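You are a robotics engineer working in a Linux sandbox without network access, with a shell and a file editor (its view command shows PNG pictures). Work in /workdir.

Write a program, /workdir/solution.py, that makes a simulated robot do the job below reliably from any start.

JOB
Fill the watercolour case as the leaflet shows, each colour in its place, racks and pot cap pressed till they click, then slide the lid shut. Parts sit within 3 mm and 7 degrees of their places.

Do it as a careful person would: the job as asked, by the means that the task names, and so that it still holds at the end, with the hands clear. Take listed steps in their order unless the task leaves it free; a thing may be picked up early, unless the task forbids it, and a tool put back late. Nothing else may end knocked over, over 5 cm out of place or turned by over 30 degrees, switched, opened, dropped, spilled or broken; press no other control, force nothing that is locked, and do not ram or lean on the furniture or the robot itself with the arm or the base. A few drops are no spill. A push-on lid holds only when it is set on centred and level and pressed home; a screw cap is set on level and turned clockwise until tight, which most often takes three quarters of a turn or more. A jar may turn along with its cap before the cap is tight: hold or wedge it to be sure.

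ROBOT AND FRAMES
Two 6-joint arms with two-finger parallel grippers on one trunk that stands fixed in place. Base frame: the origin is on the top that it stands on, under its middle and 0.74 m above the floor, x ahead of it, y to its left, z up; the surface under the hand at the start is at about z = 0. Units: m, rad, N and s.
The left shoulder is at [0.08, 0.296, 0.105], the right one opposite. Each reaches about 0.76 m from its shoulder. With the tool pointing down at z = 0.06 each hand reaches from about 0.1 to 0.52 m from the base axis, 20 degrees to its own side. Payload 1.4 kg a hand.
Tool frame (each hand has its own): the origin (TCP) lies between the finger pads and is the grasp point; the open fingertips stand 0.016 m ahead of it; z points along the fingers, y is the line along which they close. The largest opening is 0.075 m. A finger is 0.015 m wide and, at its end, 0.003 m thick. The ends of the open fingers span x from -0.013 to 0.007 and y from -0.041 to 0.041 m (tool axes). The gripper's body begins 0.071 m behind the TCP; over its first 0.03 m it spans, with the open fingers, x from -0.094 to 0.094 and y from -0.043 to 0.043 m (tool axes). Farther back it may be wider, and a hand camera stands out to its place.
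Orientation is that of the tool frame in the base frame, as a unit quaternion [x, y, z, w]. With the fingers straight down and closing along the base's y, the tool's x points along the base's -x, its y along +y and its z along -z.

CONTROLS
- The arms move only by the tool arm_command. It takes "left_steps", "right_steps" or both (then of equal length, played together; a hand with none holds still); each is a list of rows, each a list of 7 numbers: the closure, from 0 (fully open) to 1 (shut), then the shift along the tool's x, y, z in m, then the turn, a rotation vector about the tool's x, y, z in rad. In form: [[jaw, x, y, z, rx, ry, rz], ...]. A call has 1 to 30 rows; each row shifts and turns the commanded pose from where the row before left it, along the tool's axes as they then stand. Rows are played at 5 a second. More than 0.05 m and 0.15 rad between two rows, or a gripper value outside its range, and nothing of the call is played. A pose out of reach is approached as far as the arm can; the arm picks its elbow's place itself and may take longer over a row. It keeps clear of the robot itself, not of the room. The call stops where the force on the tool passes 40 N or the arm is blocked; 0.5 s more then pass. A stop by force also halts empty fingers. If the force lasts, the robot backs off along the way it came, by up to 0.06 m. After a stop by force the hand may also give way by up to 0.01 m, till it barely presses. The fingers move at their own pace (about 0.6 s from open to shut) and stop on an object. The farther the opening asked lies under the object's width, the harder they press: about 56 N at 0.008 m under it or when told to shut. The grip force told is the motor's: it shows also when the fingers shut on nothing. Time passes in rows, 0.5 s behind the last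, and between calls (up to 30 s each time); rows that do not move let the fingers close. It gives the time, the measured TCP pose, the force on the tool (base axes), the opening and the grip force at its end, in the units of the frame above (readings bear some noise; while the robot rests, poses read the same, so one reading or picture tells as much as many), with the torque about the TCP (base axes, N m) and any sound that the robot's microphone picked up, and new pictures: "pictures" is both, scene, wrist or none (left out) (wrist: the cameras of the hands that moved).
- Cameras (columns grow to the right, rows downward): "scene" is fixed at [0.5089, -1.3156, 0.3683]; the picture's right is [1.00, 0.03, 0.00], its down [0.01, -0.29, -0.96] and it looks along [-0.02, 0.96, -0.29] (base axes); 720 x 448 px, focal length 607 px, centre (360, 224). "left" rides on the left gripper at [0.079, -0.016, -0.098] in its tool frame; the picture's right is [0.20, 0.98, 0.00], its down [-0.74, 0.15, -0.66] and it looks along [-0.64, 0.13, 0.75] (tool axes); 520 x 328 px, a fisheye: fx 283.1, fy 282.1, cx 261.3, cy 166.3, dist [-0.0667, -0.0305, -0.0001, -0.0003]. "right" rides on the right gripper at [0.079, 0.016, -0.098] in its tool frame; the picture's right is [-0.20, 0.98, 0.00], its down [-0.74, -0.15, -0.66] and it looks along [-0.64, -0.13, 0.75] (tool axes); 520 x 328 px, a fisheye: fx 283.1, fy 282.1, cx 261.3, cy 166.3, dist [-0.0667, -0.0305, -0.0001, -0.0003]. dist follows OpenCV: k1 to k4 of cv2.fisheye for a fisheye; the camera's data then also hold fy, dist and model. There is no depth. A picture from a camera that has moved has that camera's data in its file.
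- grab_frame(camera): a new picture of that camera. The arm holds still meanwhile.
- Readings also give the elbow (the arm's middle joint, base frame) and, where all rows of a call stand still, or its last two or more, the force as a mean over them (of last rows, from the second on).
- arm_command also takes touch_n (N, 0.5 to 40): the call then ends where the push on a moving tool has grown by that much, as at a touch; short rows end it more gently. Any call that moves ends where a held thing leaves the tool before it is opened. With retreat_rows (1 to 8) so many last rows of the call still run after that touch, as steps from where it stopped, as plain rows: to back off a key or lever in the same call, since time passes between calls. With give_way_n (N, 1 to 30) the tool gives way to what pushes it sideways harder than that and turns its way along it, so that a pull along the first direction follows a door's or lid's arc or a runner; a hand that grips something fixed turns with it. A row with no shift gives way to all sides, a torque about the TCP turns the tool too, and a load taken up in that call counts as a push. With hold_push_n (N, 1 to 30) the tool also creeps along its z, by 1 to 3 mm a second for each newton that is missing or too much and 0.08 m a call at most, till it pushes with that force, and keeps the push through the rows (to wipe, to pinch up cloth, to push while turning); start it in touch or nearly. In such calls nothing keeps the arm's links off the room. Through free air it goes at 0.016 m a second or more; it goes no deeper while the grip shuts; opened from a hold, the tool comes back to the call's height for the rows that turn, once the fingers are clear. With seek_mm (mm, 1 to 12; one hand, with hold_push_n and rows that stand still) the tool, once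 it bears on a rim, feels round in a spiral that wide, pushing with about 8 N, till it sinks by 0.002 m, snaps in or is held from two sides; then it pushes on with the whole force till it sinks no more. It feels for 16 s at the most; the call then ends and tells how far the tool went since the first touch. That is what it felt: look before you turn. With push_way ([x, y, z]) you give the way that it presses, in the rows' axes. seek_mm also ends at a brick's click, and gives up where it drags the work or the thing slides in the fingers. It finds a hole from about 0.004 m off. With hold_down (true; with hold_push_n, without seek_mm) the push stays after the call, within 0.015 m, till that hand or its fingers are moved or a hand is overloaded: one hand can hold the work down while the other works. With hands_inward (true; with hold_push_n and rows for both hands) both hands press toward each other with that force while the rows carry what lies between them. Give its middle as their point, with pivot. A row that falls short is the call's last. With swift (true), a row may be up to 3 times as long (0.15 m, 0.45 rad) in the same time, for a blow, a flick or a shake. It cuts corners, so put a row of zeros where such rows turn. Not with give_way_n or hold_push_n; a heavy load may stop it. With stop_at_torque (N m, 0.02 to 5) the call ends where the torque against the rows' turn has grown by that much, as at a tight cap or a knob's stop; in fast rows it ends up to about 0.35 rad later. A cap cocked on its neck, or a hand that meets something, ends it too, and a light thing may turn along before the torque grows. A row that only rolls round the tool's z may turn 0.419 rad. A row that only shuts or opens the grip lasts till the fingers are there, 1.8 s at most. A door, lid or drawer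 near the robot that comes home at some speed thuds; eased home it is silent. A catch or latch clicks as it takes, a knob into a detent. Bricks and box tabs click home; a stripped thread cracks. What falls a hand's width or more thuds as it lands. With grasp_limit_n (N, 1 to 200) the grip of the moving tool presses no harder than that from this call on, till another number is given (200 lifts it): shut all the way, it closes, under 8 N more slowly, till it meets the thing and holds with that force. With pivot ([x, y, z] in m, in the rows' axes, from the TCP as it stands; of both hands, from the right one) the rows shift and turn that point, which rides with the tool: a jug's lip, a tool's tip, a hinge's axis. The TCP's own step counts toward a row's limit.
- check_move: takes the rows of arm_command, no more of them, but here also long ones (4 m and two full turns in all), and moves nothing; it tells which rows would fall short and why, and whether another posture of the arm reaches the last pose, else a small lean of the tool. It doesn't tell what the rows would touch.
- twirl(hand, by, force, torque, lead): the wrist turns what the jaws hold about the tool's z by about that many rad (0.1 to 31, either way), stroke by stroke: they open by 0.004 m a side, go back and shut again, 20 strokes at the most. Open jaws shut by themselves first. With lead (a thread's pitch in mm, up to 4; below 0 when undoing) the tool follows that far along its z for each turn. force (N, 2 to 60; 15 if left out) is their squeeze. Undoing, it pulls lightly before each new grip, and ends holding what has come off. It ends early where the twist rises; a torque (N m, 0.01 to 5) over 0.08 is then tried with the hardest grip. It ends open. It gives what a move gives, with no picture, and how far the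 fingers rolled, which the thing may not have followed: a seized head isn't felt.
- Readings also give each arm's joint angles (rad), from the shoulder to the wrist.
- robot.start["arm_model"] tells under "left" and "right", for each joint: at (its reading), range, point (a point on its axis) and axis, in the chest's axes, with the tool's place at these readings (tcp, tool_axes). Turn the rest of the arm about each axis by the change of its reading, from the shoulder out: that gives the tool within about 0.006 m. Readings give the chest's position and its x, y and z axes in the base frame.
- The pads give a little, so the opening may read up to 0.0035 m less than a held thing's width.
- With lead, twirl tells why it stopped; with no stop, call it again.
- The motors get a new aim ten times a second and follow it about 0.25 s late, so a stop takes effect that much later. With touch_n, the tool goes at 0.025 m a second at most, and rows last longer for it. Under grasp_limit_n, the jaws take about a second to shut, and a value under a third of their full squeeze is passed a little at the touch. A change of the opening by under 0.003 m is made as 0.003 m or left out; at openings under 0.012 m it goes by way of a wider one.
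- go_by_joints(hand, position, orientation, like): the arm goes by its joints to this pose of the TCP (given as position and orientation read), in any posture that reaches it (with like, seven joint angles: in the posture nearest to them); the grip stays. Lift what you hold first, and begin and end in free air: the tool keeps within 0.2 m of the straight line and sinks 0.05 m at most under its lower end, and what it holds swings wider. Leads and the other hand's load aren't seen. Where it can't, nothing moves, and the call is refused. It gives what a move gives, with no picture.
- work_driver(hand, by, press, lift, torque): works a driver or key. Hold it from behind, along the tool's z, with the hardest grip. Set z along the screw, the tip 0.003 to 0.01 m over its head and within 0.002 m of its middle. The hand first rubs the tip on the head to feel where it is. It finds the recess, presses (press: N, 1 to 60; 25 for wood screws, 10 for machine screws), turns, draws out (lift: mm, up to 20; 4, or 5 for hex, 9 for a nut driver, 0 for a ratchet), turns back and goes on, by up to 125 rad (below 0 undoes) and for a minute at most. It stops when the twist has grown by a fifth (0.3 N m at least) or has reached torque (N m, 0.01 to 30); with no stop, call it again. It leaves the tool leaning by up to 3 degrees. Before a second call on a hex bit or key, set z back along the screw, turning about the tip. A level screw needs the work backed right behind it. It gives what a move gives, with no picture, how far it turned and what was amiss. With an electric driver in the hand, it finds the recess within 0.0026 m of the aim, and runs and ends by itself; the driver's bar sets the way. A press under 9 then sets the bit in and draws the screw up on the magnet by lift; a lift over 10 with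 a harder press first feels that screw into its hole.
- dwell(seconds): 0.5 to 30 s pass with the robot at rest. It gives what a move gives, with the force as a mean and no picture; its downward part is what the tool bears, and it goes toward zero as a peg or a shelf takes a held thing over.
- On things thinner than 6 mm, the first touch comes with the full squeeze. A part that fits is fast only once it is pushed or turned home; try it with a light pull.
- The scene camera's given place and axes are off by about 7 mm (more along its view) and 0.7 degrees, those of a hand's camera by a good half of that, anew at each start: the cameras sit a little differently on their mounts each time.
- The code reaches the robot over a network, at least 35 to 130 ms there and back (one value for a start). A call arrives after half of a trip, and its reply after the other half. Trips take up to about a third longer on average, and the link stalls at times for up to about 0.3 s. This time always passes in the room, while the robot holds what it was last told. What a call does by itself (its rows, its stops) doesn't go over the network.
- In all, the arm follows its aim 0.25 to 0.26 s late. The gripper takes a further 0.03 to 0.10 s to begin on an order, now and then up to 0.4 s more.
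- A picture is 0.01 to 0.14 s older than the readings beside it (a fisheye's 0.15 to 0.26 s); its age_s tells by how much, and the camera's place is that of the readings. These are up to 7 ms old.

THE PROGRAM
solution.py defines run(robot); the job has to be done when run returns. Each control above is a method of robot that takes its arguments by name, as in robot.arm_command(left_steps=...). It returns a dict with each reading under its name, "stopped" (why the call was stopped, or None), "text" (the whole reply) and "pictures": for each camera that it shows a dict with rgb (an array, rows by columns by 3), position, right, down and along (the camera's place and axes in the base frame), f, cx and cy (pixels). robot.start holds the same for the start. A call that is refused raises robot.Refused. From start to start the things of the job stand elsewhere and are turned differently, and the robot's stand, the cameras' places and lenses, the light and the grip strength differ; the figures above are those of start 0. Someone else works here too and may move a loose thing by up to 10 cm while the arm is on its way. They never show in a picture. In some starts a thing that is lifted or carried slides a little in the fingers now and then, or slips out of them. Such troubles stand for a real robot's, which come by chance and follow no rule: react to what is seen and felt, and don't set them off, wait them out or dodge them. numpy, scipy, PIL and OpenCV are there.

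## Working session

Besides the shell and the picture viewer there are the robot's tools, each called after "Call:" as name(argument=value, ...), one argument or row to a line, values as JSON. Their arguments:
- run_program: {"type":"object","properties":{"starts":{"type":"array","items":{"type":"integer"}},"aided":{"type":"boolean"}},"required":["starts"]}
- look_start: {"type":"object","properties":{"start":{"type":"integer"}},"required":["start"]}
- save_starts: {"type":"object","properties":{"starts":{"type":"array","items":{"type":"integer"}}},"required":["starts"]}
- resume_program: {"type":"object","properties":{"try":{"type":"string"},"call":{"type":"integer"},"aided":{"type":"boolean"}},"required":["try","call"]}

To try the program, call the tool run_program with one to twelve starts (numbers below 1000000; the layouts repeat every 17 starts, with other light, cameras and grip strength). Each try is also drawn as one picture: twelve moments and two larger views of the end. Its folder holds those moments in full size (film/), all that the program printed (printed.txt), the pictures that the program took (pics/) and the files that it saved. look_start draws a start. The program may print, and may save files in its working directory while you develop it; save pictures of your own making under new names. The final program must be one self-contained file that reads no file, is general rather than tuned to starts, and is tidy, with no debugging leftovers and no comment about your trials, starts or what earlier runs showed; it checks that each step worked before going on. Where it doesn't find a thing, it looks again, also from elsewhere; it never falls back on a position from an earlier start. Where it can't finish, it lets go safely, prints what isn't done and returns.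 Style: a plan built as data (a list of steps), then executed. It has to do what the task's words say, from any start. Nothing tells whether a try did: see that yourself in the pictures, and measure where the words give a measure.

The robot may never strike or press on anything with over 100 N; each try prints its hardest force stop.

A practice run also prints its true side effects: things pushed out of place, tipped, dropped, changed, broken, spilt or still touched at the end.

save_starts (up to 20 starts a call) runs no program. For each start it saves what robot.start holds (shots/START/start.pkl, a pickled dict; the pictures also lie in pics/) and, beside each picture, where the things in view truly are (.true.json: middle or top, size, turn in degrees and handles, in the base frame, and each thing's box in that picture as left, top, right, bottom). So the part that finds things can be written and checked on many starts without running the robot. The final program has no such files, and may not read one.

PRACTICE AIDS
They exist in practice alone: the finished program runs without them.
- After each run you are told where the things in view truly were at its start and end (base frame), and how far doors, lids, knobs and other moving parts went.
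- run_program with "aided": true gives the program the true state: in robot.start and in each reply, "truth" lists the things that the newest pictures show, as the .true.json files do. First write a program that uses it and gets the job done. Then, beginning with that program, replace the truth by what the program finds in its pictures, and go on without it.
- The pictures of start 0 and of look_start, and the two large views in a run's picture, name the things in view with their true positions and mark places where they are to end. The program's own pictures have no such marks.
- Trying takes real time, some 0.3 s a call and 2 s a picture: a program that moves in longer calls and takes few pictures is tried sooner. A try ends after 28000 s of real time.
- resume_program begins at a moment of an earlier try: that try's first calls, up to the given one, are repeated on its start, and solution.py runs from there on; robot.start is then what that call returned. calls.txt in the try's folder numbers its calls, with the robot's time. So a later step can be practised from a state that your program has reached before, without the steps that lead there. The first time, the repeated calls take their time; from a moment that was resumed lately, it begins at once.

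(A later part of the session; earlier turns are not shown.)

```bash
cd /workdir && sed -n '1,430p' src/b_vision.py
```

```text
# ---------------------------------------------------------------- pictures

class View:
    """A picture, its lens, the camera's pose T and the pixels that show nothing of use."""

    def __init__(self, picture):
        self.rgb = np.asarray(picture["rgb"])
        self.focal = np.array([picture["f"], picture.get("fy", picture["f"])])
        self.centre = np.array([picture["cx"], picture["cy"]])
        self.dist = picture.get("dist")
        axes = np.array([picture["right"], picture["down"], picture["along"]]).T
        self.T = pose(picture["position"], Rotation.from_matrix(axes).as_matrix())
        rows, columns = np.indices(self.rgb.shape[:2])
        self.off_lens = np.zeros(self.rgb.shape[:2], bool)
        if self.dist is not None:
            self.off_lens = np.hypot(columns - self.centre[0], rows - self.centre[1]) > 0.88 * self.focal[0]
        self.blocked = self.off_lens.copy()
        self.gain = np.ones(3, np.float32)
        self._tone = None

    @property
    def eye(self):
        return self.T[:3, 3]

    @property
    def tone(self):
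        """The white-balanced picture on a square-root scale, on which grain is about even."""
        if self._tone is None:
            smooth = cv2.GaussianBlur(self.rgb.astype(np.float32), (0, 0), 0.6)
            self._tone = np.sqrt(smooth * self.gain + 4)
        return self._tone

    def balance(self, gain):
        self.gain, self._tone = np.float32(gain), None

    def project(self, points):
        local = (points - self.T[:3, 3]) @ self.T[:3, :3]
        if self.dist is None:
            return local[..., :2] / np.maximum(local[..., 2:], 1e-3) * self.focal + self.centre
        radius = np.hypot(local[..., 0], local[..., 1]) + 1e-12
        angle = np.arctan2(radius, local[..., 2])
        bent = np.minimum(angle, 1.2) ** 2
        bent = angle * np.polyval([*self.dist[::-1], 1], bent)
        return local[..., :2] * (bent / radius)[..., None] * self.focal + self.centre

    def sees(self, pixels, blocked=None):
        blocked = self.blocked if blocked is None else blocked
        u, v = np.round(pixels[..., 0]).astype(int), np.round(pixels[..., 1]).astype(int)
        height, width = blocked.shape
        inside = (u > 1) & (u < width - 2) & (v > 1) & (v < height - 2)
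        return inside & ~blocked[np.clip(v, 0, height - 1), np.clip(u, 0, width - 1)]

    def cover(self, hulls, margin=2):
        """The pixels covered by convex bodies, each given by its corners."""
        mask = np.zeros(self.blocked.shape, np.uint8)
        for corners in hulls:
            points = (corners[:, None] + np.linspace(0, 1, 5)[:, None, None, None]
                      * (corners[None] - corners[:, None])).reshape(-1, 3)
            points = points[unit(points - self.eye) @ self.T[:3, 2] > 0.2]
            if len(points) > 2:
                cv2.fillConvexPoly(mask, cv2.convexHull(np.int32(self.project(points) + 0.5)), 1)
        return cv2.dilate(mask, np.ones((2 * margin + 1,) * 2, np.uint8)) > 0

    def without(self, hulls):
        """The same view with these convex bodies in the way."""
        view = copy(self)
        view._tone, view.blocked = self.tone, self.blocked | self.cover(hulls, 1)
        return view

    def cover_balls(self, balls):
        mask = np.zeros(self.blocked.shape, np.uint8)
        rays = balls[:, :3] - self.eye
        for ball, ray, pixel in zip(balls, rays, self.project(balls[:, :3])):
            if unit(ray) @ self.T[:3, 2] > 0.3:
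                radius = int(1.25 * self.focal[0] * ball[3] / norm(ray)) + 3
                cv2.circle(mask, (int(pixel[0]), int(pixel[1])), radius, 1, -1)
        return mask > 0


def sample(image, pixels, how=cv2.INTER_LINEAR):
    grid = np.float32(pixels if pixels.ndim == 3 else pixels[None])
    values = cv2.remap(image, grid[..., 0], grid[..., 1], how, borderMode=cv2.BORDER_REPLICATE)
    return values if pixels.ndim == 3 else values[0]


def warmth(tone):
    """Log of red over blue: above zero on wood, below it on the boards."""
    return 2 * np.log(tone[..., 0] / tone[..., 2])


def likeness(tone, colour):
    """From 0 to 1, how much pixels look like a colour, lit or in shadow."""
    ratio = 2 * np.log(tone / colour)
    light = ratio.mean(-1, keepdims=True)
    spread = 0.12 + 0.35 * np.std(2 * np.log(colour))
    return np.exp(-((ratio - light) ** 2).mean(-1) / (2 * spread ** 2) - light[..., 0] ** 2 / (2 * 0.55 ** 2))


# ---------------------------------------------------------------- wire models
# A wire is an array of rows (point, tangent, look). Seen from outside, the face that an edge
# bounds lies to the left of its tangent, and the look tells how that face shows against the rest.

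ANY, BRIGHT, DARK, LINE, PAINTED, WARM, COOL = range(7)


def edge(a, b, look=ANY, step=4.0):
    """Samples along a straight edge given in mm."""
    a, b = np.array(a, float), np.array(b, float)
    count = max(2, int(round(norm(b - a) / step)))
    along = (np.arange(count)[:, None] + 0.5) / count
    return np.c_[MM * (a + along * (b - a)), np.tile(unit(b - a), (count, 1)), np.full(count, look)]


def loop(corners, look, step=4.0):
    return np.vstack([edge(a, b, look, step) for a, b in zip(corners, np.roll(corners, -1, 0))])


def rectangle(half_x, half_y, z, x=0.0, y=0.0):
    return np.array([[x + i * half_x, y + j * half_y, z] for i, j in ((1, -1), (1, 1), (-1, 1), (-1, -1))])


def ring(radius, z, look, x=0.0, y=0.0, count=32):
    c, s = np.cos(np.arange(count) * 2 * np.pi / count), np.sin(np.arange(count) * 2 * np.pi / count)
    return np.c_[MM * (x + radius * c), MM * (y + radius * s), np.full(count, MM * z), -s, c, 0 * c, np.full(count, look)]


def facing(wire, eye):
    """Which samples of a level, anticlockwise outline lie on sides that the eye sees."""
    return (np.cross(wire[:, 3:6], UP) * (eye - wire[:, :3])).sum(1) > 0


def silhouette(half_x, half_y, low, high, eye, look, step):
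    """The level edges that outline an upright box: low on the near sides, high on the far ones."""
    wire = loop(rectangle(half_x, half_y, high), look, step)
    wire[facing(wire, eye), 2] = MM * low
    return wire


def behind(points, eye, boxes):
    """Which points are hidden from the eye by any of the boxes (low, high; mm)."""
    way = eye - points
    way[np.abs(way) < 1e-9] = 1e-9
    hidden = np.zeros(len(points), bool)
    for low, high in boxes:
        a, b = (MM * (np.array(low) + 0.2) - points) / way, (MM * (np.array(high) - 0.2) - points) / way
        hidden |= np.minimum(np.maximum(a, b).min(1), 1) > np.maximum(np.minimum(a, b).max(1), 0)
    return hidden


def box_corners(low, high):
    return np.array([[x, y, z] for x in (low[0], high[0]) for y in (low[1], high[1]) for z in (low[2], high[2])])


# The case in mm: x runs to its open end, y to the row of warm colours.
CASE_LENGTH, CASE_WIDTH, CASE_HEIGHT = 128, 75, 51
INNER_LENGTH, INNER_WIDTH, SILL, FLOOR, DECK, DECK_EDGE = 120, 65, 41.6, 13, 18.4, 44
GROOVE = (42.7, 47.2)
POT_SEAT, WELL_SEATS = (83, 27.8), ((64, -30.1), (102, -30.1))
RACK_SEATS = ((-41.7, 26), (-41.7, -26))
CASE_WALLS = [((-CASE_LENGTH, INNER_WIDTH, 0), (CASE_LENGTH, CASE_WIDTH, CASE_HEIGHT)),
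              ((-CASE_LENGTH, -CASE_WIDTH, 0), (CASE_LENGTH, -INNER_WIDTH, CASE_HEIGHT)),
              ((-CASE_LENGTH, -CASE_WIDTH, 0), (-INNER_LENGTH, CASE_WIDTH, CASE_HEIGHT)),
              ((INNER_LENGTH, -CASE_WIDTH, 0), (CASE_LENGTH, CASE_WIDTH, SILL)),
              ((-CASE_LENGTH, -CASE_WIDTH, 0), (CASE_LENGTH, CASE_WIDTH, FLOOR)),
              ((DECK_EDGE, -CASE_WIDTH, 0), (CASE_LENGTH, CASE_WIDTH, DECK))]
BOARD_SIZE, BOARD_HEIGHT = (156.4, 132), 6
LEAFLET_WIDTH, LEAFLET_TOP = 211.5, (146, 266)


def case_outline(eye, up=UP):
    wire = silhouette(CASE_LENGTH, CASE_WIDTH, 0, CASE_HEIGHT, eye, WARM, 5)
    sill = (wire[:, 0] > MM * (CASE_LENGTH - 0.1)) & (np.abs(wire[:, 1]) < MM * INNER_WIDTH) & (wire[:, 2] > 0)
    wire[sill, 2] = MM * SILL
    return wire[~behind(wire[:, :3], eye, CASE_WALLS)]


def case_edges():
    a, b, top, x, y = CASE_LENGTH, CASE_WIDTH, CASE_HEIGHT, INNER_LENGTH, INNER_WIDTH
    lines = [((a, b, top), (-a, b, top)), ((-a, b, top), (-a, -b, top)), ((-a, -b, top), (a, -b, top)),
             ((a, -y, SILL), (a, y, SILL)), ((x, -y, SILL), (x, y, SILL))]
    floor = [((DECK_EDGE, y, FLOOR), (-x, y, FLOOR)), ((-x, y, FLOOR), (-x, -y, FLOOR)),
             ((-x, -y, FLOOR), (DECK_EDGE, -y, FLOOR)), ((DECK_EDGE, -y, DECK), (x, -y, DECK)),
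             ((x, -y, DECK), (x, y, DECK)), ((x, y, DECK), (DECK_EDGE, y, DECK))]
    return np.vstack([edge(*line) for line in lines] + [edge(*line, BRIGHT) for line in floor]
                     + [loop(rectangle(a, b, 0), DARK, 6)])


CASE_EDGES = case_edges()
CASE_MOUTH = loop(rectangle(INNER_LENGTH, INNER_WIDTH, CASE_HEIGHT)[::-1], ANY)
CASE_MOUTH = CASE_MOUTH[CASE_MOUTH[:, 0] < MM * (INNER_LENGTH - 0.1)]


def case_wire(eye, up=UP):
    seats = [ring(19.5, DECK, DARK, *POT_SEAT)] + [ring(16.5, DECK, DARK, *seat) for seat in WELL_SEATS]
    mouth = CASE_MOUTH.copy()
    inside = facing(mouth, eye)     # there the groove's lower edge shows better than the rim
    mouth[inside, 2], mouth[inside, 6] = MM * GROOVE[0], DARK
    wire = np.vstack([CASE_EDGES, mouth] + seats)
    return wire[~behind(wire[:, :3], eye, CASE_WALLS)]


def board_outline(eye, up=UP):
    return silhouette(*BOARD_SIZE, 0, BOARD_HEIGHT, eye, COOL, 6)


def board_wire(eye, up=UP):
    wire = silhouette(*BOARD_SIZE, 0, BOARD_HEIGHT, eye, DARK, 5)
    wire[wire[:, 2] > 0, 6] = ANY
    return wire


def leaflet_corners():
    (back, top), half = LEAFLET_TOP, LEAFLET_WIDTH
    return np.array([[0, half, 0], [0, -half, 0], [back, -half, top], [back, half, top]], float)


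def leaflet_wire(eye, up=UP):
    return loop(leaflet_corners(), BRIGHT, 8)


PAN_BODY, PAINT = (10, 15, 10.5), (9.5, 14.5, 12.7)


def pan_wire(eye, up=UP):
    """The paint's outline and the edges of the white body, whichever way up the pan lies."""
    wires = []
    if eye[2] > MM * PAINT[2] + 0.15 * norm(eye):
        wires.append(silhouette(*PAINT[:2], PAN_BODY[2], PAINT[2], eye, PAINTED, 2.2))
    half = np.array(PAN_BODY) / (1, 1, 2)
    middle = half * UP
    shown = {(axis, sign): sign * (eye[axis] / MM - middle[axis]) > half[axis] + 0.06 * norm(eye) / MM
             for axis in range(3) for sign in (1, -1)}
    for (axis, sign), visible in shown.items():
        if not visible or (axis, sign) == (2, 1):
            continue
        normal, u = sign * np.eye(3)[axis], np.eye(3)[(axis + 1) % 3]
        for out in (u, np.cross(normal, u), -u, -np.cross(normal, u)):
            other = (int(np.argmax(np.abs(out))), int(round(out.sum())))
            along, spot = np.cross(normal, out) * half, middle + (normal + out) * half
            if normal @ up > 0.7:
                wires.append(edge(spot - along, spot + along, BRIGHT, 2.2))
                if other == (2, 1) and not wires[0][0, 6] == PAINTED:
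                    spot = (normal + UP) * PAINT
                    wires.append(edge(spot - 0.9 * along, spot + 0.9 * along, ANY, 2.2))
            elif not shown[other] and other != (2, 1):
                wires.append(edge(spot - along, spot + along, ANY, 3))
    return np.vstack(wires)


RACK, CELL, CELL_PITCH, CELL_FLOOR = (61.5, 18.5, 10), (10.6, 15.6), 24, 2


def rack_top():
    cells = [loop(rectangle(*CELL, RACK[2], CELL_PITCH * i)[::-1], BRIGHT, 3.5) for i in range(-2, 3)]
    return np.vstack([loop(rectangle(*RACK), BRIGHT, 3)] + cells)


RACK_TOP = rack_top()


def rack_wire(eye, up=UP):
    return RACK_TOP


WELL, POT, CAP = (16.2, 17), (18.8, 24), (20.7, 10)
WELL_MOUTH = 13.6


def cylinder_wire(radius, height, eye, top, bottom=ANY):
    """The outline of a cylinder; top and bottom are the looks of its ends when they face the eye."""
    wires = []
    for z, look, sign in ((height, top, 1), (0, bottom, -1)):
        end = ring(radius, z, look, count=44) * (1, 1, 1, sign, sign, 1, 1)
        if sign * (eye[2] - MM * z) < 0.1 * norm(eye):
            end = ring(radius, z, ANY)
            end = end[facing(end, eye)]
        wires.append(end)
    if norm(eye[:2]) > 2.5 * MM * radius:
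        for sign in (1, -1):
            angle = np.arctan2(eye[1], eye[0]) + sign * np.arccos(MM * radius / norm(eye[:2]))
            x, y = radius * np.cos(angle), radius * np.sin(angle)
            wires.append(edge((x, y, 0), (x, y, height), ANY, 3.5))
    return np.vstack(wires)


def well_wire(eye, up=UP):
    mouth = ring(WELL_MOUTH, WELL[1], BRIGHT) * (1, 1, 1, -1, -1, -1, 1)
    return np.vstack([cylinder_wire(*WELL, eye, BRIGHT, BRIGHT)] + [mouth] * bool(eye[2] > 0.3 * norm(eye)))


def pot_wire(eye, up=UP):
    return cylinder_wire(*POT, eye, ANY)


def cap_wire(eye, up=UP):
    return cylinder_wire(*CAP, eye, PAINTED, PAINTED)


BRUSH_RADIUS, BRUSH_BUTT, BRUSH_NECK, BRUSH_FERRULE, BRUSH_TIP = 4.0, -78, 41, 64.5, 79


def brush_wire(eye, up=UP):
    """The outline of the handle, ferrule and hair; the origin lies on the axis, x runs to the tip."""
    side = BRUSH_RADIUS * unit(np.cross(eye, (1, 0, 0)))
    top = BRUSH_RADIUS * unit(eye * (0, 1, 1))
    butt, neck, end, tip = np.outer([BRUSH_BUTT + BRUSH_RADIUS, BRUSH_NECK, BRUSH_FERRULE, BRUSH_TIP - 3], (1, 0, 0))
    away = BRUSH_RADIUS * unit(np.cross(eye - MM * butt, side))
    return np.vstack([edge(butt - side, neck - side, PAINTED), edge(neck + side, butt + side, PAINTED),
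                      edge(neck + top - 0.5 * side, neck + top + 0.5 * side, PAINTED, 0.7),
                      edge(butt + away + 0.25 * side, butt + away - 0.25 * side, PAINTED, 0.6),
                      edge(neck - side, end - side), edge(end + side, neck + side),
                      edge(end - side, tip - 0.2 * side, ANY, 2.5), edge(tip + 0.2 * side, end + side, ANY, 2.5)])


LID, LID_BAND, HANDLE = (123.5, 68.5, 3.6), (119.3, 61.2), (21.4, 7, 21)


def lid_wire(eye, up=UP):
    """The clear lid shows by its handle and a white band, which from afar is a mere line."""
    band = [loop(rectangle(*LID_BAND, LID[2]), LINE)]
    if norm(eye) < 0.22:
        band = [loop(rectangle(*np.add(LID_BAND, 1.65 * side), LID[2])[::side], BRIGHT) for side in (1, -1)]
    return np.vstack(band + [loop(rectangle(*HANDLE), ANY, 2)])


# A finger's outline in mm from its pad: down the outer front edge, over the tip, up the back of the pad.
FINGER_EDGES = np.array([[[7, 21.6, -45], [7, 7.45, -11.1]], [[7, 7.45, -11.1], [7, 2.8, 15]],
                         [[7, 2.5, 16], [7, 0, 16]], [[-13.7, 0, 5], [-39, 0, -33]]])


def finger_wire(gap, eye):
    wires, gap = [], gap if gap > 0.0005 else -0.002
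    for sign in (1, -1):
        pad_shown = gap > 0.02 and sign * eye[1] < gap / 2 - 0.012
        for ends, step in zip(FINGER_EDGES[:3 + pad_shown], (2.1, 2.1, 0.5, 2.7)):
            wires.append(edge(*((ends + (0, gap / MM / 2, 0)) * (1, sign, 1))[::sign], DARK, step))
    return np.vstack(wires)


def finger_hulls(gap):
    tip = [[7, 0, 16], [7, 2.7, 16], [-6.5, 0, 16], [-6.5, 2.7, 16]]
    knee = [[7, 0, -11], [7, 7.5, -11], [-24.5, 0, -11], [-24.5, 7.5, -11]]
    root = [[7, 0, -70], [7, 25, -70], [7, 23.5, -49], [-61, 0, -65], [-61, 20, -65]]
    hulls = [(np.array(piece) + (0, gap / MM / 2, 0)) * (1, sign, 1)
             for piece in (tip + knee, knee + root) for sign in (1, -1)]
    return [MM * hull for hull in hulls + [box_corners((-90, -62, -85), (7, 62, -61))]]


# ---------------------------------------------------------------- fitting a wire to a picture

@dataclass
class Fit:
    T: np.ndarray
    score: float        # share of the visible samples that lie on an edge
    count: int          # visible samples
    info: np.ndarray    # what the picture alone tells about a nudge of T


def edge_strength(view, pixels, normals, looks, reach, blocked, paint):
    """Edges of the right look across each sample: their offsets in pixels and strengths, 0 to 1."""
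    coarse = max(1.0, reach / 8)
    steps = np.arange(-reach - 2.5 * coarse, reach + 2.6 * coarse, 0.5 * coarse)
    line = pixels[:, None] + steps[:, None] * normals[:, None]
    along = normals[:, None, ::-1] * (1.3, -1.3)
    profile = sum(sample(view.tone, line + k * along, cv2.INTER_CUBIC) for k in (-1, 0, 1)) / 3
    profile = np.maximum(profile, 1)
    change = profile[:, 5:-3] - profile[:, 3:-5]
    grey = profile.mean(2)
    inner, outer = profile[:, 8:], profile[:, :-8]
    size, rise = norm(change) / np.sqrt(3), change.mean(2)
    strength, trust = size.copy(), np.ones_like(size)
    for look in np.unique(looks):
        rows = looks == look
        if look in (BRIGHT, DARK):
            strength[rows] = rise[rows] * (1 if look == BRIGHT else -1)
        elif look == LINE:
            ridge = grey[rows, 4:-4] - 0.5 * (grey[rows, 8:] + grey[rows, :-8])
            sides = grey[rows, 4:-4] - np.maximum(grey[rows, 8:], grey[rows, :-8])
            strength[rows], trust[rows] = ridge, ramp(sides / np.maximum(ridge, 0.01), -0.3, 0.3)
        elif look == PAINTED and paint is not None:
            like = likeness(inner[rows], paint)
            trust[rows] = like * ramp(like - likeness(outer[rows], paint), -0.2, 0.15)
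        elif look in (WARM, COOL):
            mask = ramp((1 if look == WARM else -1) * warmth(profile[rows]), 0.1, 0.35)
            strength[rows] = 2 * (mask[:, 5:-3] - mask[:, 3:-5])
    free = view.sees(line, blocked)
    free = free[:, 2:-6] & free[:, 6:-2]
    before, here, after = strength[:, :-2], strength[:, 1:-1], strength[:, 2:]
    peak = (here > before) & (here >= after) & (here > 0.06) & free[:, 1:-1]
    offsets = steps[5:-5] + 0.25 * coarse * (before - after) / np.minimum(before - 2 * here + after, -1e-9)
    here = np.maximum(here, 0)
    return np.where(peak, offsets, 0), peak * trust[:, 1:-1] * here ** 2 / (here ** 2 + 0.2 ** 2)


def fit(view, wire_of, T, spread, reaches=(8, 5, 3, 2), paint=None, blocked=None, hidden=None, start=None):
    """The pose near T at which a wire lies on the picture's edges.

    spread holds the doubt in T as six deviations or as a covariance, both for a nudge.
    """
    blocked = view.blocked if blocked is None else blocked
    prior = np.diag(1 / np.square(spread)) if np.ndim(spread) == 1 else np.linalg.inv(spread)
    now = T if start is None else start
    for reach in np.repeat(reaches, 2):
        wire = wire_of(apply(inv(now), view.eye), now[2, :3])
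        points = apply(now, wire[:, :3])
        pixels = view.project(points)
        shown = view.sees(pixels, blocked)
        if hidden is not None:
            shown &= ~hidden(points, view.eye)
        if shown.sum() < 6:
            return Fit(now, 0.0, 0, np.zeros((6, 6)))
        wire, points, pixels = wire[shown], points[shown], pixels[shown]
        slopes = np.stack([view.project(points + 1e-5 * e) - pixels for e in np.eye(3)], 2) / 1e-5
        tangents = unit(np.einsum("nij,nj->ni", slopes, wire[:, 3:6] @ now[:3, :3].T))
        normals = tangents[:, ::-1] * (1, -1)
        across = np.einsum("ni,nij->nj", normals, slopes)
        J = np.c_[across, np.cross(points - now[:3, 3], across)]
        offsets, strengths = edge_strength(view, pixels, normals, wire[:, 6], reach + 1, blocked, paint)
        step, rows, moved = np.zeros(6), np.arange(len(J)), between(T, now)
        for _ in range(5):
            misses = offsets - (J @ step)[:, None]
            weights = strengths * np.exp(-0.5 * (misses / (reach / 2.5)) ** 2)
            best = weights.argmax(1)
            weight = weights[rows, best] / (0.3 + 0.1 * reach) ** 2
            info = J.T @ (J * weight[:, None])
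            step = np.linalg.solve(info + prior, J.T @ (weight * offsets[rows, best]) - prior @ moved)
        now = nudge(now, step)
    return Fit(now, float(weights[rows, best].mean()), len(J), info)
```

```bash
cd /workdir && python vw.py 049_start9 61 66 186 233 -c 2 -s 1.8 -n >/dev/null; grep -E "OFF|SEATED|snap|ways" runs/0{13,14,17,37}*/notes.txt | cut -c1-130 | head -30
```

```text
runs/013_start9/notes.txt:74   >> heard: snap
runs/013_start9/notes.txt:82   >> heard: snap
runs/014_start9/notes.txt:63 ways [1.8, 1.5, 2.1, 2.3]
runs/014_start9/notes.txt:66 OFF [0.0 -0.4 0.7 | 0.3 0.0 -0.1] [ 1.  -0.8  4. ]
runs/014_start9/notes.txt:69 SEATED [-0.1 -0.3 0.8 | 0.1 -0.1 0.1]
runs/014_start9/notes.txt:74   >> heard: snap
runs/014_start9/notes.txt:85 ways [2.3, 2.0, 1.5, 1.8]
runs/014_start9/notes.txt:88 OFF [-0.0 -1.1 6.6 | -1.8 4.7 -0.6] [-4.5  0.2  4.2]
runs/014_start9/notes.txt:90 ways [2.2, 1.9, 1.5, 1.8]
runs/014_start9/notes.txt:93 OFF [-0.0 0.2 3.7 | -2.5 1.1 -0.4] [-2.3  1.1  2.8]
runs/014_start9/notes.txt:95 ways [2.1, 1.8, 1.6, 1.8]
runs/014_start9/notes.txt:98 OFF [-0.4 -2.9 7.3 | -3.5 5.9 -1.3] [-4.4  0.7  4.2]
runs/014_start9/notes.txt:100 ways [2.2, 2.0, 1.6, 1.8]
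runs/014_start9/notes.txt:103 OFF [-0.2 -2.8 4.8 | -3.3 3.6 -1.2] [-5.7  0.   4.2]
runs/017_start9/notes.txt:85 ways [2.6, 2.5, 0.5, 0.7]
runs/017_start9/notes.txt:89 OFF [-0.0 0.1 1.3 | -1.2 -0.5 -0.2] [0.4 0.5 5.9]
runs/017_start9/notes.txt:92 SEATED [-0.2 0.4 0.8 | -0.2 -0.2 -0.0]
runs/017_start9/notes.txt:97   >> heard: snap
runs/017_start9/notes.txt:106 ways [4.7, 8.2, 6.7, 7.9]
runs/017_start9/notes.txt:110 OFF [-1.2 -2.3 8.0 | -1.0 2.2 0.4] [ 0.1 -1.1  5.9]
runs/017_start9/notes.txt:112 ways [3.9, 7.7, 7.3, 7.9]
runs/017_start9/notes.txt:116 OFF [5.1 2.4 6.6 | 1.0 1.0 0.3] [0.9 0.  5. ]
runs/017_start9/notes.txt:118 ways [4.2, 8.0, 6.4, 7.9]
runs/017_start9/notes.txt:122 OFF [-8.5 0.7 12.1 | -1.5 7.3 -0.5] [ 1.6 -1.4  6.3]
runs/017_start9/notes.txt:124 ways [3.6, 7.7, 7.2, 7.9]
runs/017_start9/notes.txt:128 OFF [5.2 2.2 2.6 | 1.2 12.8 -0.2] [-0.4  0.5  4.2]
runs/037_start9/notes.txt:377 SEATED 0.85 [-0.3 -1.2 -0.7 | -4.4 7.3 0.0] T(0.4 0.3 2.6 y67 t10)
runs/037_start9/notes.txt:392 SEATED 0.85 [-0.4 -0.2 1.5 | -0.2 -2.4 -0.0] 
runs/037_start9/notes.txt:396   >> heard: snap
runs/037_start9/notes.txt:415 SEATED 0.42 [0.6 -0.4 1.3 | -1.0 5.8 1.2] T(1.5 -4.1 1.0 y3 t19)
```

View /workdir/pics/a.png

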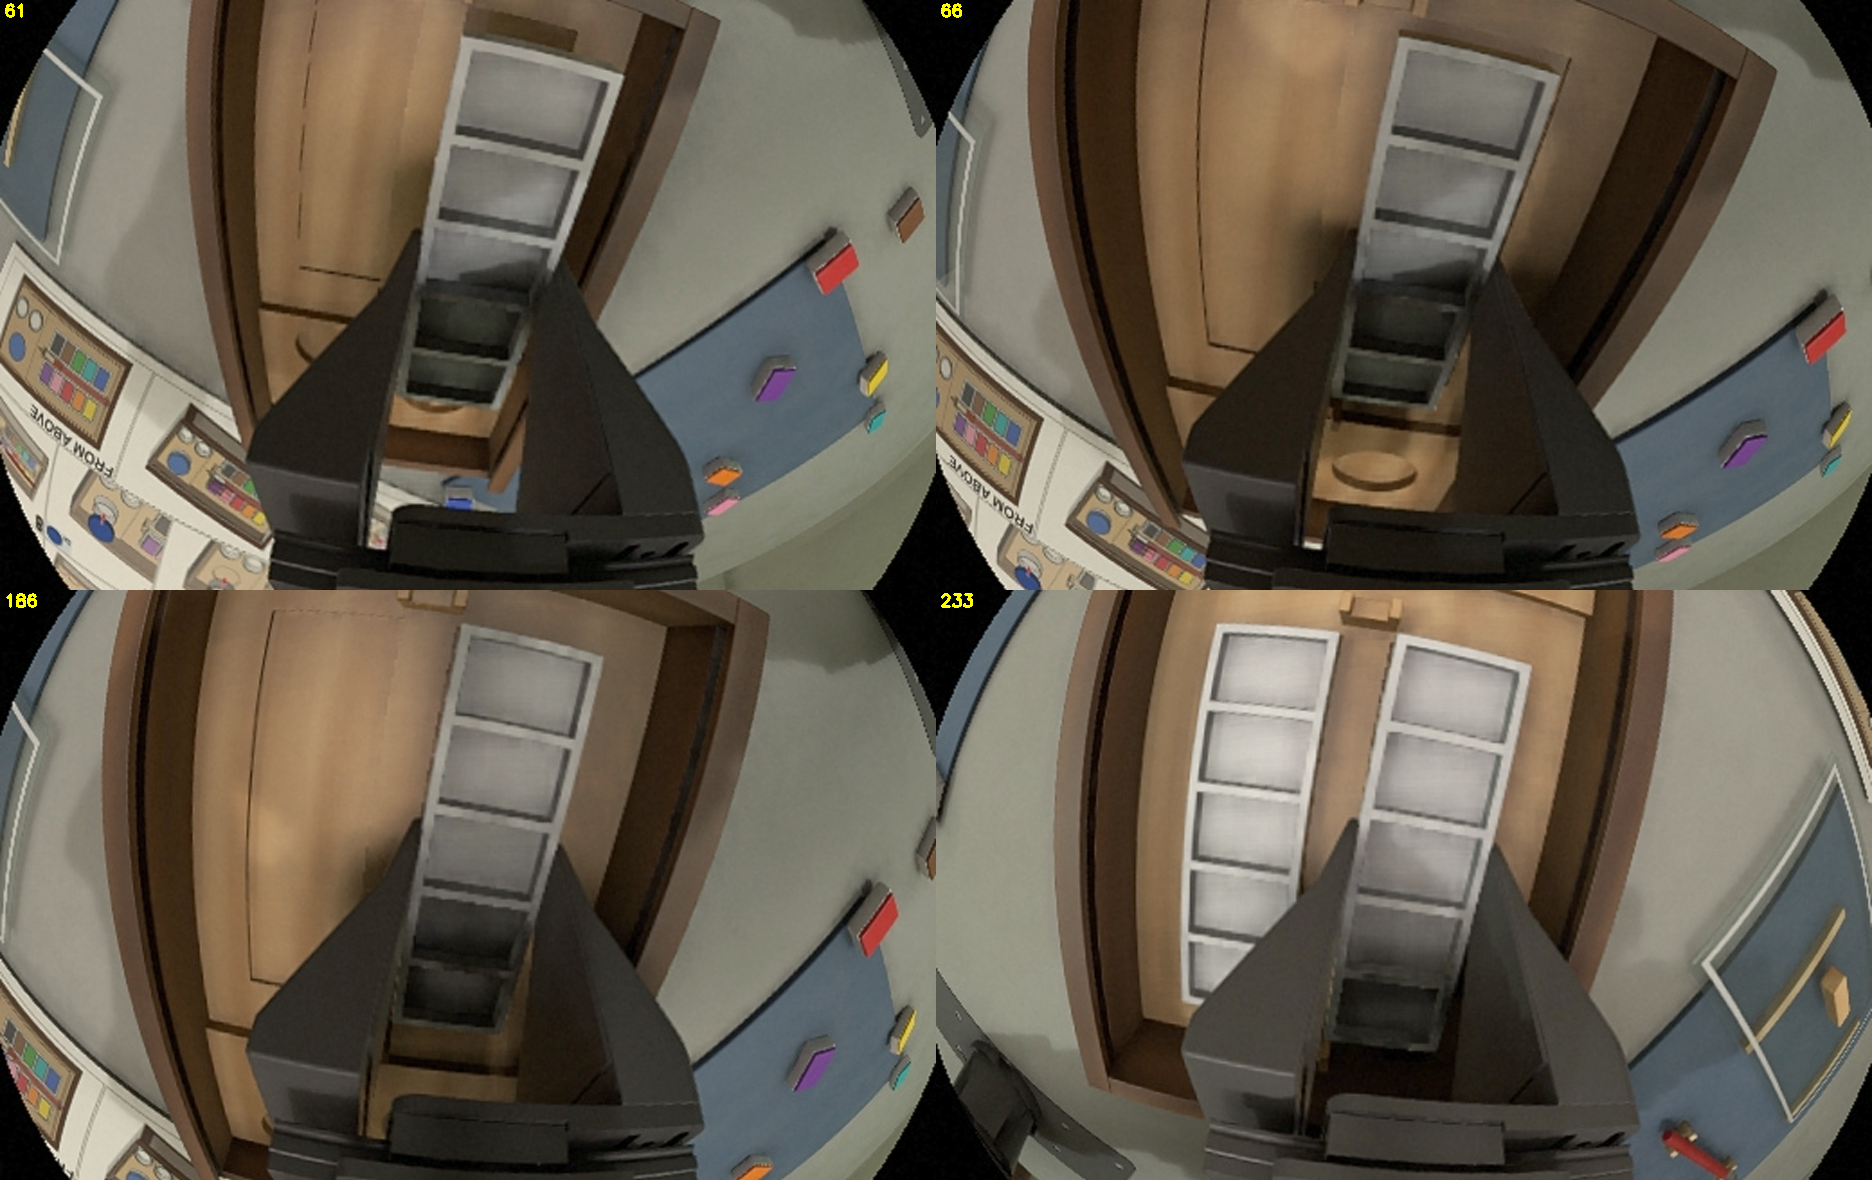

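```bash
cd /workdir
python - <<'EOF'
from ed import *
cut('d_arm','    def sync(self):','    def play(','''    def sync(self):
        """Tell the controller the motors' aim anew, since steps add up with small errors; after a stop, where they stand."""
        aim = np.clip(self.aim if self.synced else self.motor, JOINT_LOW + 0.01, JOINT_HIGH - 0.01)
        T = forward(self.root, aim)
        self.read(self.robot.go_by_joints(hand=self.name, position=T[:3, 3].tolist(), like=list(self.reply[self.name + "_joint angles"]),
                                          orientation=Rotation.from_matrix(T[:3, :3]).as_quat().tolist()))
        self.aim, self.synced = aim, True

''')
sub('g_room','''        arm.follow(self.route(arm, goal), **options)''','''        arm.sync()
        arm.follow(self.route(arm, goal), **options)''')
sub('dev.py','''_final_run = run''','''_follow = Arm.follow
LAGS = []
def _spied_follow(arm, path, pace=0.04, still=1, forces=(0 * UP,), **k):
    q0 = arm.q
    _follow(arm, path, pace, still, forces, **k)
    if len(path): LAGS.append(dict(call=SPY.count, arm=arm.name, q0=q0, path=np.array(path), pace=pace, still=still, force=np.array(forces[-1]), aim=arm.aim, motor=arm.motor, q=arm.q, droop=arm.droop(arm.q), z=arm.tool[2, 3]))
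Arm.follow = _spied_follow
_final_run = run''')
sub('dev.py',"dict(log=SPY.log, views=SPY.views)","dict(log=SPY.log, views=SPY.views, lags=LAGS)")
EOF
./build.sh; cat > t54.py <<'EOF'
from dl import *
np.set_printoptions(precision=3,suppress=True,linewidth=200)
w=loadck('049_start0','t0'); r=w.room; a=w.arms[0]
print(between(np.eye(4),r.bench), a.q, r.parked(a))
for q in (a.q, r.parked(a), lifted(a,a.q,.05)):
    upper,fore,tool=arm_balls(a.root,q); hand=placed(tool,hand_balls(a.side,a.gap))
    print(r.clearance(a,q[None],a.gap), r.high_gap(hand), r.high_gap(fore), r.high_gap(upper[3:]), a.slack(q), a.self_gap(q,a.gap), r.low_gap(hand[None],r.boxes()))
for k in ('t1','t2','s1'):
    w=loadck('049_start0',k); print(between(np.eye(4),w.room.bench), w.arms[0].q)
EOF
python t54.py
```

```text
[ 0.536 -0.202  0.     0.     0.     0.838] [-0.199  0.07   1.738  1.346 -0.011  0.187] [ 2.3  -0.75  2.15  1.2   0.    0.  ]
[-0.109] -0.10433160280625943 -0.10862572836195877 0.05588842037660597 0.18909640673969852 0.08009246880337256 [0.113]
[0.035] 0.03420003831941114 0.05694124548782798 0.07656398987506036 0.28000000000000025 0.023835278288335447 [0.154]
[-0.105] -0.10146471238310702 -0.10544420671837618 0.05685600453675505 1.6379493360085817e-05 0.07281918926689815 [0.162]
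[ 0.536 -0.202  0.     0.     0.     0.838] [-0.199  0.07   1.738  1.346 -0.011  0.187]
[ 0.536 -0.202  0.     0.     0.     0.838] [-0.199  0.07   1.738  1.346 -0.011  0.187]
[ 0.537 -0.209  0.     0.     0.     0.855] [-0.801 -0.755  2.146  1.203  0.002  0.002]
```

```bash
cd /workdir && sed -n 1,75p src/c_scene.py; cat > t55.py <<'EOF'
from dl import *
from t19 import getroom
np.set_printoptions(precision=3,suppress=True,linewidth=200)
w=loadck('049_start0','s1'); r=w.room; a=w.arms[0]
for P in (PARKED, np.array([0,-0.6,2.3,1.4,0,0]), np.array([0,-0.6,2.3,1.4,0,1.5])):
    upper,fore,tool=arm_balls(a.root,P); b=np.vstack([upper,fore,placed(tool,hand_balls(1,.075))])
    print((b[:,0]-a.root[0]+b[:,3]).max(), (b[:,0]-a.root[0]-b[:,3]).min(), tool[:3,3], a.self_gap(P,.075))
for s in range(17):
    r=getroom(s); r=r[0] if isinstance(r,tuple) else r
    A,B=(b.T for b in r.boards)
    mid=flat(*(A+B)[:2,3]/2, heading((A-B)[:3,3])-np.pi/2)
    print(s, between(np.eye(4),inv(mid)@r.leaflet)[[0,1,5]], between(np.eye(4),inv(mid)@r.bench)[[0,1,5]], apply(inv(mid),r.arms[0].root)[:2], yaw_of(mid)/DEG, yaw_of(r.leaflet)/DEG)
EOF
python t55.py
```

```text
# ---------------------------------------------------------------- large things by their colour
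# The bench frame lies about mid-way along the leaflet's foot, with x pointing to the wall behind it.

BOARD_PLACES = [shift(-0.185, 0.3), shift(-0.185, -0.3)]


def grey_gain(rgb, usable):
    """Gains that make the commonest greyish colour of a picture, the table's, neutral."""
    pixels = cv2.blur(rgb.astype(np.float32), (3, 3))[usable] + 4
    pixels = pixels[(pixels.min(1) > 45) & (pixels.max(1) < 235)]
    chroma = np.log(pixels[:, ::2] / pixels[:, 1:2])
    middle = np.array([-0.05, -0.03])
    for width in (0.2, 0.12, 0.06, 0.06):
        middle = np.average(chroma, 0, np.exp(-0.5 * (norm(chroma - middle) / width) ** 2) + 1e-9)
    return np.exp([-middle[0], 0, -middle[1]])


def worth(view, points):
    """From 0 to 1, how good a look a view has at points."""
    rays = view.eye - points
    return view.sees(view.project(points)) * ramp(norm(rays), 0.6, 0.25) * ramp(unit(rays)[..., 2], 0.4, 0.95) ** 2


def best_place(score_of, T, xs, ys, degrees):
    """Of the shifts and turns of T, the pose that scores best, and its score."""
    poses = T @ flat(*combinations(xs, ys, np.multiply(degrees, DEG)))
    scores = np.concatenate([score_of(poses[first:first + 4000]) for first in range(0, len(poses), 4000)])
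    return poses[scores.argmax()], scores.max()


def around(reach, step):
    return np.linspace(-reach, reach, 2 * int(np.ceil(reach / step - 1e-6)) + 1)


def sweep(view, wire_of, T, reach, turn, size):
    """Of the level shifts up to reach and the turns up to turn degrees of a thing this size, the one on most edges."""
    wire = wire_of(apply(inv(T), view.eye), T[2, :3])
    wire = wire[::1 + len(wire) // 200]
    ahead, behind_it = (view.project(apply(T, wire[:, :3] + way * wire[:, 3:6])) for way in (1e-4, -1e-4))
    across = 2 * unit(ahead - behind_it)[:, ::-1] * (1, -1)
    sign, base = (wire[:, 6] == BRIGHT) * 1.0 - (wire[:, 6] == DARK), pose(T[:3, 3])

    def contrast(poses):
        pixels = view.project(apply(poses @ inv(base) @ T, wire[:, :3]))
        rise = sample(view.tone, pixels + across) - sample(view.tone, pixels - across)
        rise = np.where(sign, sign * rise.mean(-1), norm(rise) / np.sqrt(3)).clip(0)
        return np.where(view.sees(pixels), rise / (rise + 0.6), 0.2).sum(-1)

    best, _ = best_place(contrast, base, around(reach, 0.0012), around(reach, 0.0012), around(turn, 0.0015 / size / DEG))
    return best @ inv(base) @ T


def quad_marks(corners):
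    """Points inside and just outside a flat four-cornered thing, with weights that tell them apart."""
    a, b, _, d = corners
    marks = np.linspace(0.08, 0.92, 6)
    spots = [(u, v, 1 / 36) for u in marks for v in marks]
    spots += [(*p, -1 / 24) for m in marks for e in (-0.1, 1.1) for p in ((m, e), (e, m))]
    return MM * np.array([a + u * (b - a) + v * (d - a) for u, v, _ in spots]), np.array(spots)[:, 2]


def find_bench(view):
    """The bench's pose from the scene camera, by the white leaflet and the two blue boards before it."""
    grey = view.tone.mean(2)
    paper = cv2.morphologyEx(grey, cv2.MORPH_CLOSE, np.ones((15, 15), np.uint8))
    paper = ramp(paper, *np.percentile(grey, (70, 98))) * ramp(cv2.blur(paper - grey, (21, 21)), -0.6, 0.6)
    blue = ramp(-warmth(view.tone), 0.12, 0.3)
    paper, blue = (cv2.GaussianBlur(np.float32(image) - 0.3, (0, 0), 2.5) for image in (paper, blue))
    patterns = [(paper, np.eye(4), *quad_marks(leaflet_corners()))]
    patterns += [(blue, place, *quad_marks(rectangle(*BOARD_SIZE, BOARD_HEIGHT))) for place in BOARD_PLACES]

    def match(poses):
        total = 0
0.21112761438435065 -0.19995263264616023 [0.217 0.3   0.17 ] 0.023835278288335447
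0.23663763508203658 -0.16906561297628933 [0.148 0.3   0.109] -0.014102002674824348
0.23663763508203658 -0.16906561297628933 [0.189 0.256 0.111] 0.01918444940993115
0 [ 0.224  0.08  -0.134] [ 0.155 -0.022 -0.038] [0.236 0.665] 50.19098636832713 42.5
1 [ 0.187 -0.066 -0.027] [0.201 0.    0.008] [0.155 0.687] 44.547089744276555 43.0
2 [ 0.19  -0.002 -0.012] [ 0.176 -0.032 -0.065] [-0.272  0.366] 1.7034381195927006 1.0000000000000007
3 [ 0.188  0.02  -0.009] [ 0.186  0.012 -0.009] [0.164 0.69 ] 46.50365125735526 45.99999999999999
4 [0.187 0.09  0.016] [0.17  0.003 0.016] [0.154 0.696] 46.07681561495346 46.99999999999999
5 [0.193 0.023 0.005] [0.182 0.012 0.022] [0.15  0.684] 45.7396269914581 45.999999999999986
6 [ 0.189 -0.002 -0.006] [0.185 0.008 0.02 ] [0.132 0.706] 44.859570147227046 44.5
7 [0.182 0.013 0.024] [ 0.167 -0.008  0.024] [-0.256  0.519] -0.37365317637509665 1.0
8 [ 0.181 -0.122 -0.026] [ 0.2    0.009 -0.087] [-0.297  0.085] -0.9879934396289823 -2.499999999999999
9 [ 0.188 -0.001  0.022] [ 0.188 -0.008 -0.065] [-0.279  0.069] 2.7438130864083257 4.000000000000001
10 [ 0.186 -0.014 -0.015] [ 0.174 -0.026 -0.006] [0.153 0.678] 45.36806532483459 44.5
11 [ 0.195 -0.014 -0.01 ] [ 0.201 -0.011 -0.019] [-0.268  0.063] 1.0897279848706882 0.5000000000000001
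12 [ 0.188  0.001 -0.008] [ 0.185 -0.012  0.009] [0.143 0.697] 44.457604604759545 44.0
13 [ 0.186 -0.002  0.003] [ 0.192  0.004 -0.006] [-0.302  0.172] 0.3385623117231926 0.5
14 [ 0.184  0.004 -0.004] [ 0.162 -0.032  0.031] [-0.295  0.574] 0.2069426042894302 -3.3914929054055656e-17
15 [ 0.185  0.039 -0.033] [0.195 0.022 0.011] [0.149 0.689] 45.39306759057085 43.5
16 [ 0.184 -0.007 -0.009] [0.155 0.007 0.008] [0.147 0.695] 45.529547930236554 45.0
```

```bash
cd /workdir && python - <<'EOF'
from ed import *
sub('g_room','''        self.leaflet, self.leaflet_doubt = bench, (0.035, 0.15)
''','''        self.leaflet, self.leaflet_doubt = bench, (0.035, 0.15)
        balls = placed(inv(bench), np.vstack([arm.balls() for arm in arms]))
        self.wall = max(WALL, (balls[:, 0] + balls[:, 3]).max() + HEADROOM)     # the arms don't begin in it
''')
sub('g_room',"wall = WALL - apply","wall = self.wall - apply")
sub('h_survey','''        room.leaflet, room.leaflet_doubt = T, (0.005, 0.005)
''','''        room.leaflet, room.leaflet_doubt = T, (0.005, 0.005)
        room.bench, room.wall = T @ shift(y=(inv(T) @ room.bench)[1, 3]), WALL
''')
EOF
cat > x22.py <<'EOF'
RESUME = None
def rack_in(w, arm, step, equal, view, corner, roll, pitch, down, side, back=4):
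    room, part = w.room, arm.held
    w.spot_held(arm, view)
    case = w.spot_case(view)
    x, y = corner
    point = step.kind.half * (x, y, 0)
    def at(a, z, lean=1):
        return case @ step.T @ pose(point + MM * np.array([a * x, a * y, z])) @ rot(lean * DEG * np.array([-roll * y, pitch * x, 0])) @ pose(-point) @ equal @ inv(arm.hold)
    tip = apply(arm.hold @ inv(equal), point)
    inward = case[:3, :3] @ unit(np.array([x, y, 0.]))
    def where(tag):
        T = inv(case @ step.T) @ arm.tool @ arm.hold @ inv(equal)
        return "%s %s" % (tag, (apply(T, point) - point) / MM * (x, y, 1))
    log = []
    arm.glide(at(-back, 24), at(-back, 6), still=0)
    arm.glide(at(-back, 0), pace=0.003, forces=(NO_FORCE, -down * UP), point=tip); log.append(where("t"))
    f = -down * UP + side * inward
    arm.glide(at(1, 0), pace=0.002, forces=(-down * UP, f), point=tip); log.append(where("s"))
    arm.glide(at(1, 0, 0), pace=0.004, forces=(f,), point=tip, still=2); log.append(where("f"))
    view = room.look(arm)
    w.spot_held(arm, view)
    off = between(np.eye(4), inv(w.spot_case(view) @ step.T) @ view.tool @ arm.hold @ inv(equal))
    note("RACK", corner, roll, pitch, down, side, "OFF", off, *log, "OK" if np.abs(off[:2]).max() < 0.0013 else "BAD")
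    arm.push(NO_FORCE)
    view = w.draw_back(arm)
    arm.sync()
    return room.look(arm)
def experiment(w):
    global QUIET
    QUIET = True
    w.survey()
    checkpoint(w, "s1"); note("CK")
    step = PLAN[1]; room = w.room
    part = w.part_for(step)
    move = first_move(room, w.hands, part, room.case.T @ step.T, w.hands)
    w.take(part, move); arm = move.arm
    for step in PLAN[1:3]:
        equal = inv(PLAN[1].T) @ inv(room.case.T) @ move.end if step is PLAN[1] else equal
        view = w.go(arm, hover(room.case.T @ step.T @ equal @ inv(arm.hold)))
        inner = -np.sign(step.seat[1])
        for roll, pitch, down, side in ((8, 2.5, 1.2, 1.5), (8, 4, 0.7, 1.0)):
            for corner in ((1, inner), (-1, inner), (1, -inner), (-1, -inner)):
                view = rack_in(w, arm, step, equal, view, corner, roll, pitch, down, side)
EOF
./build.sh dev.py x22.py
```

```text
(no output)
```

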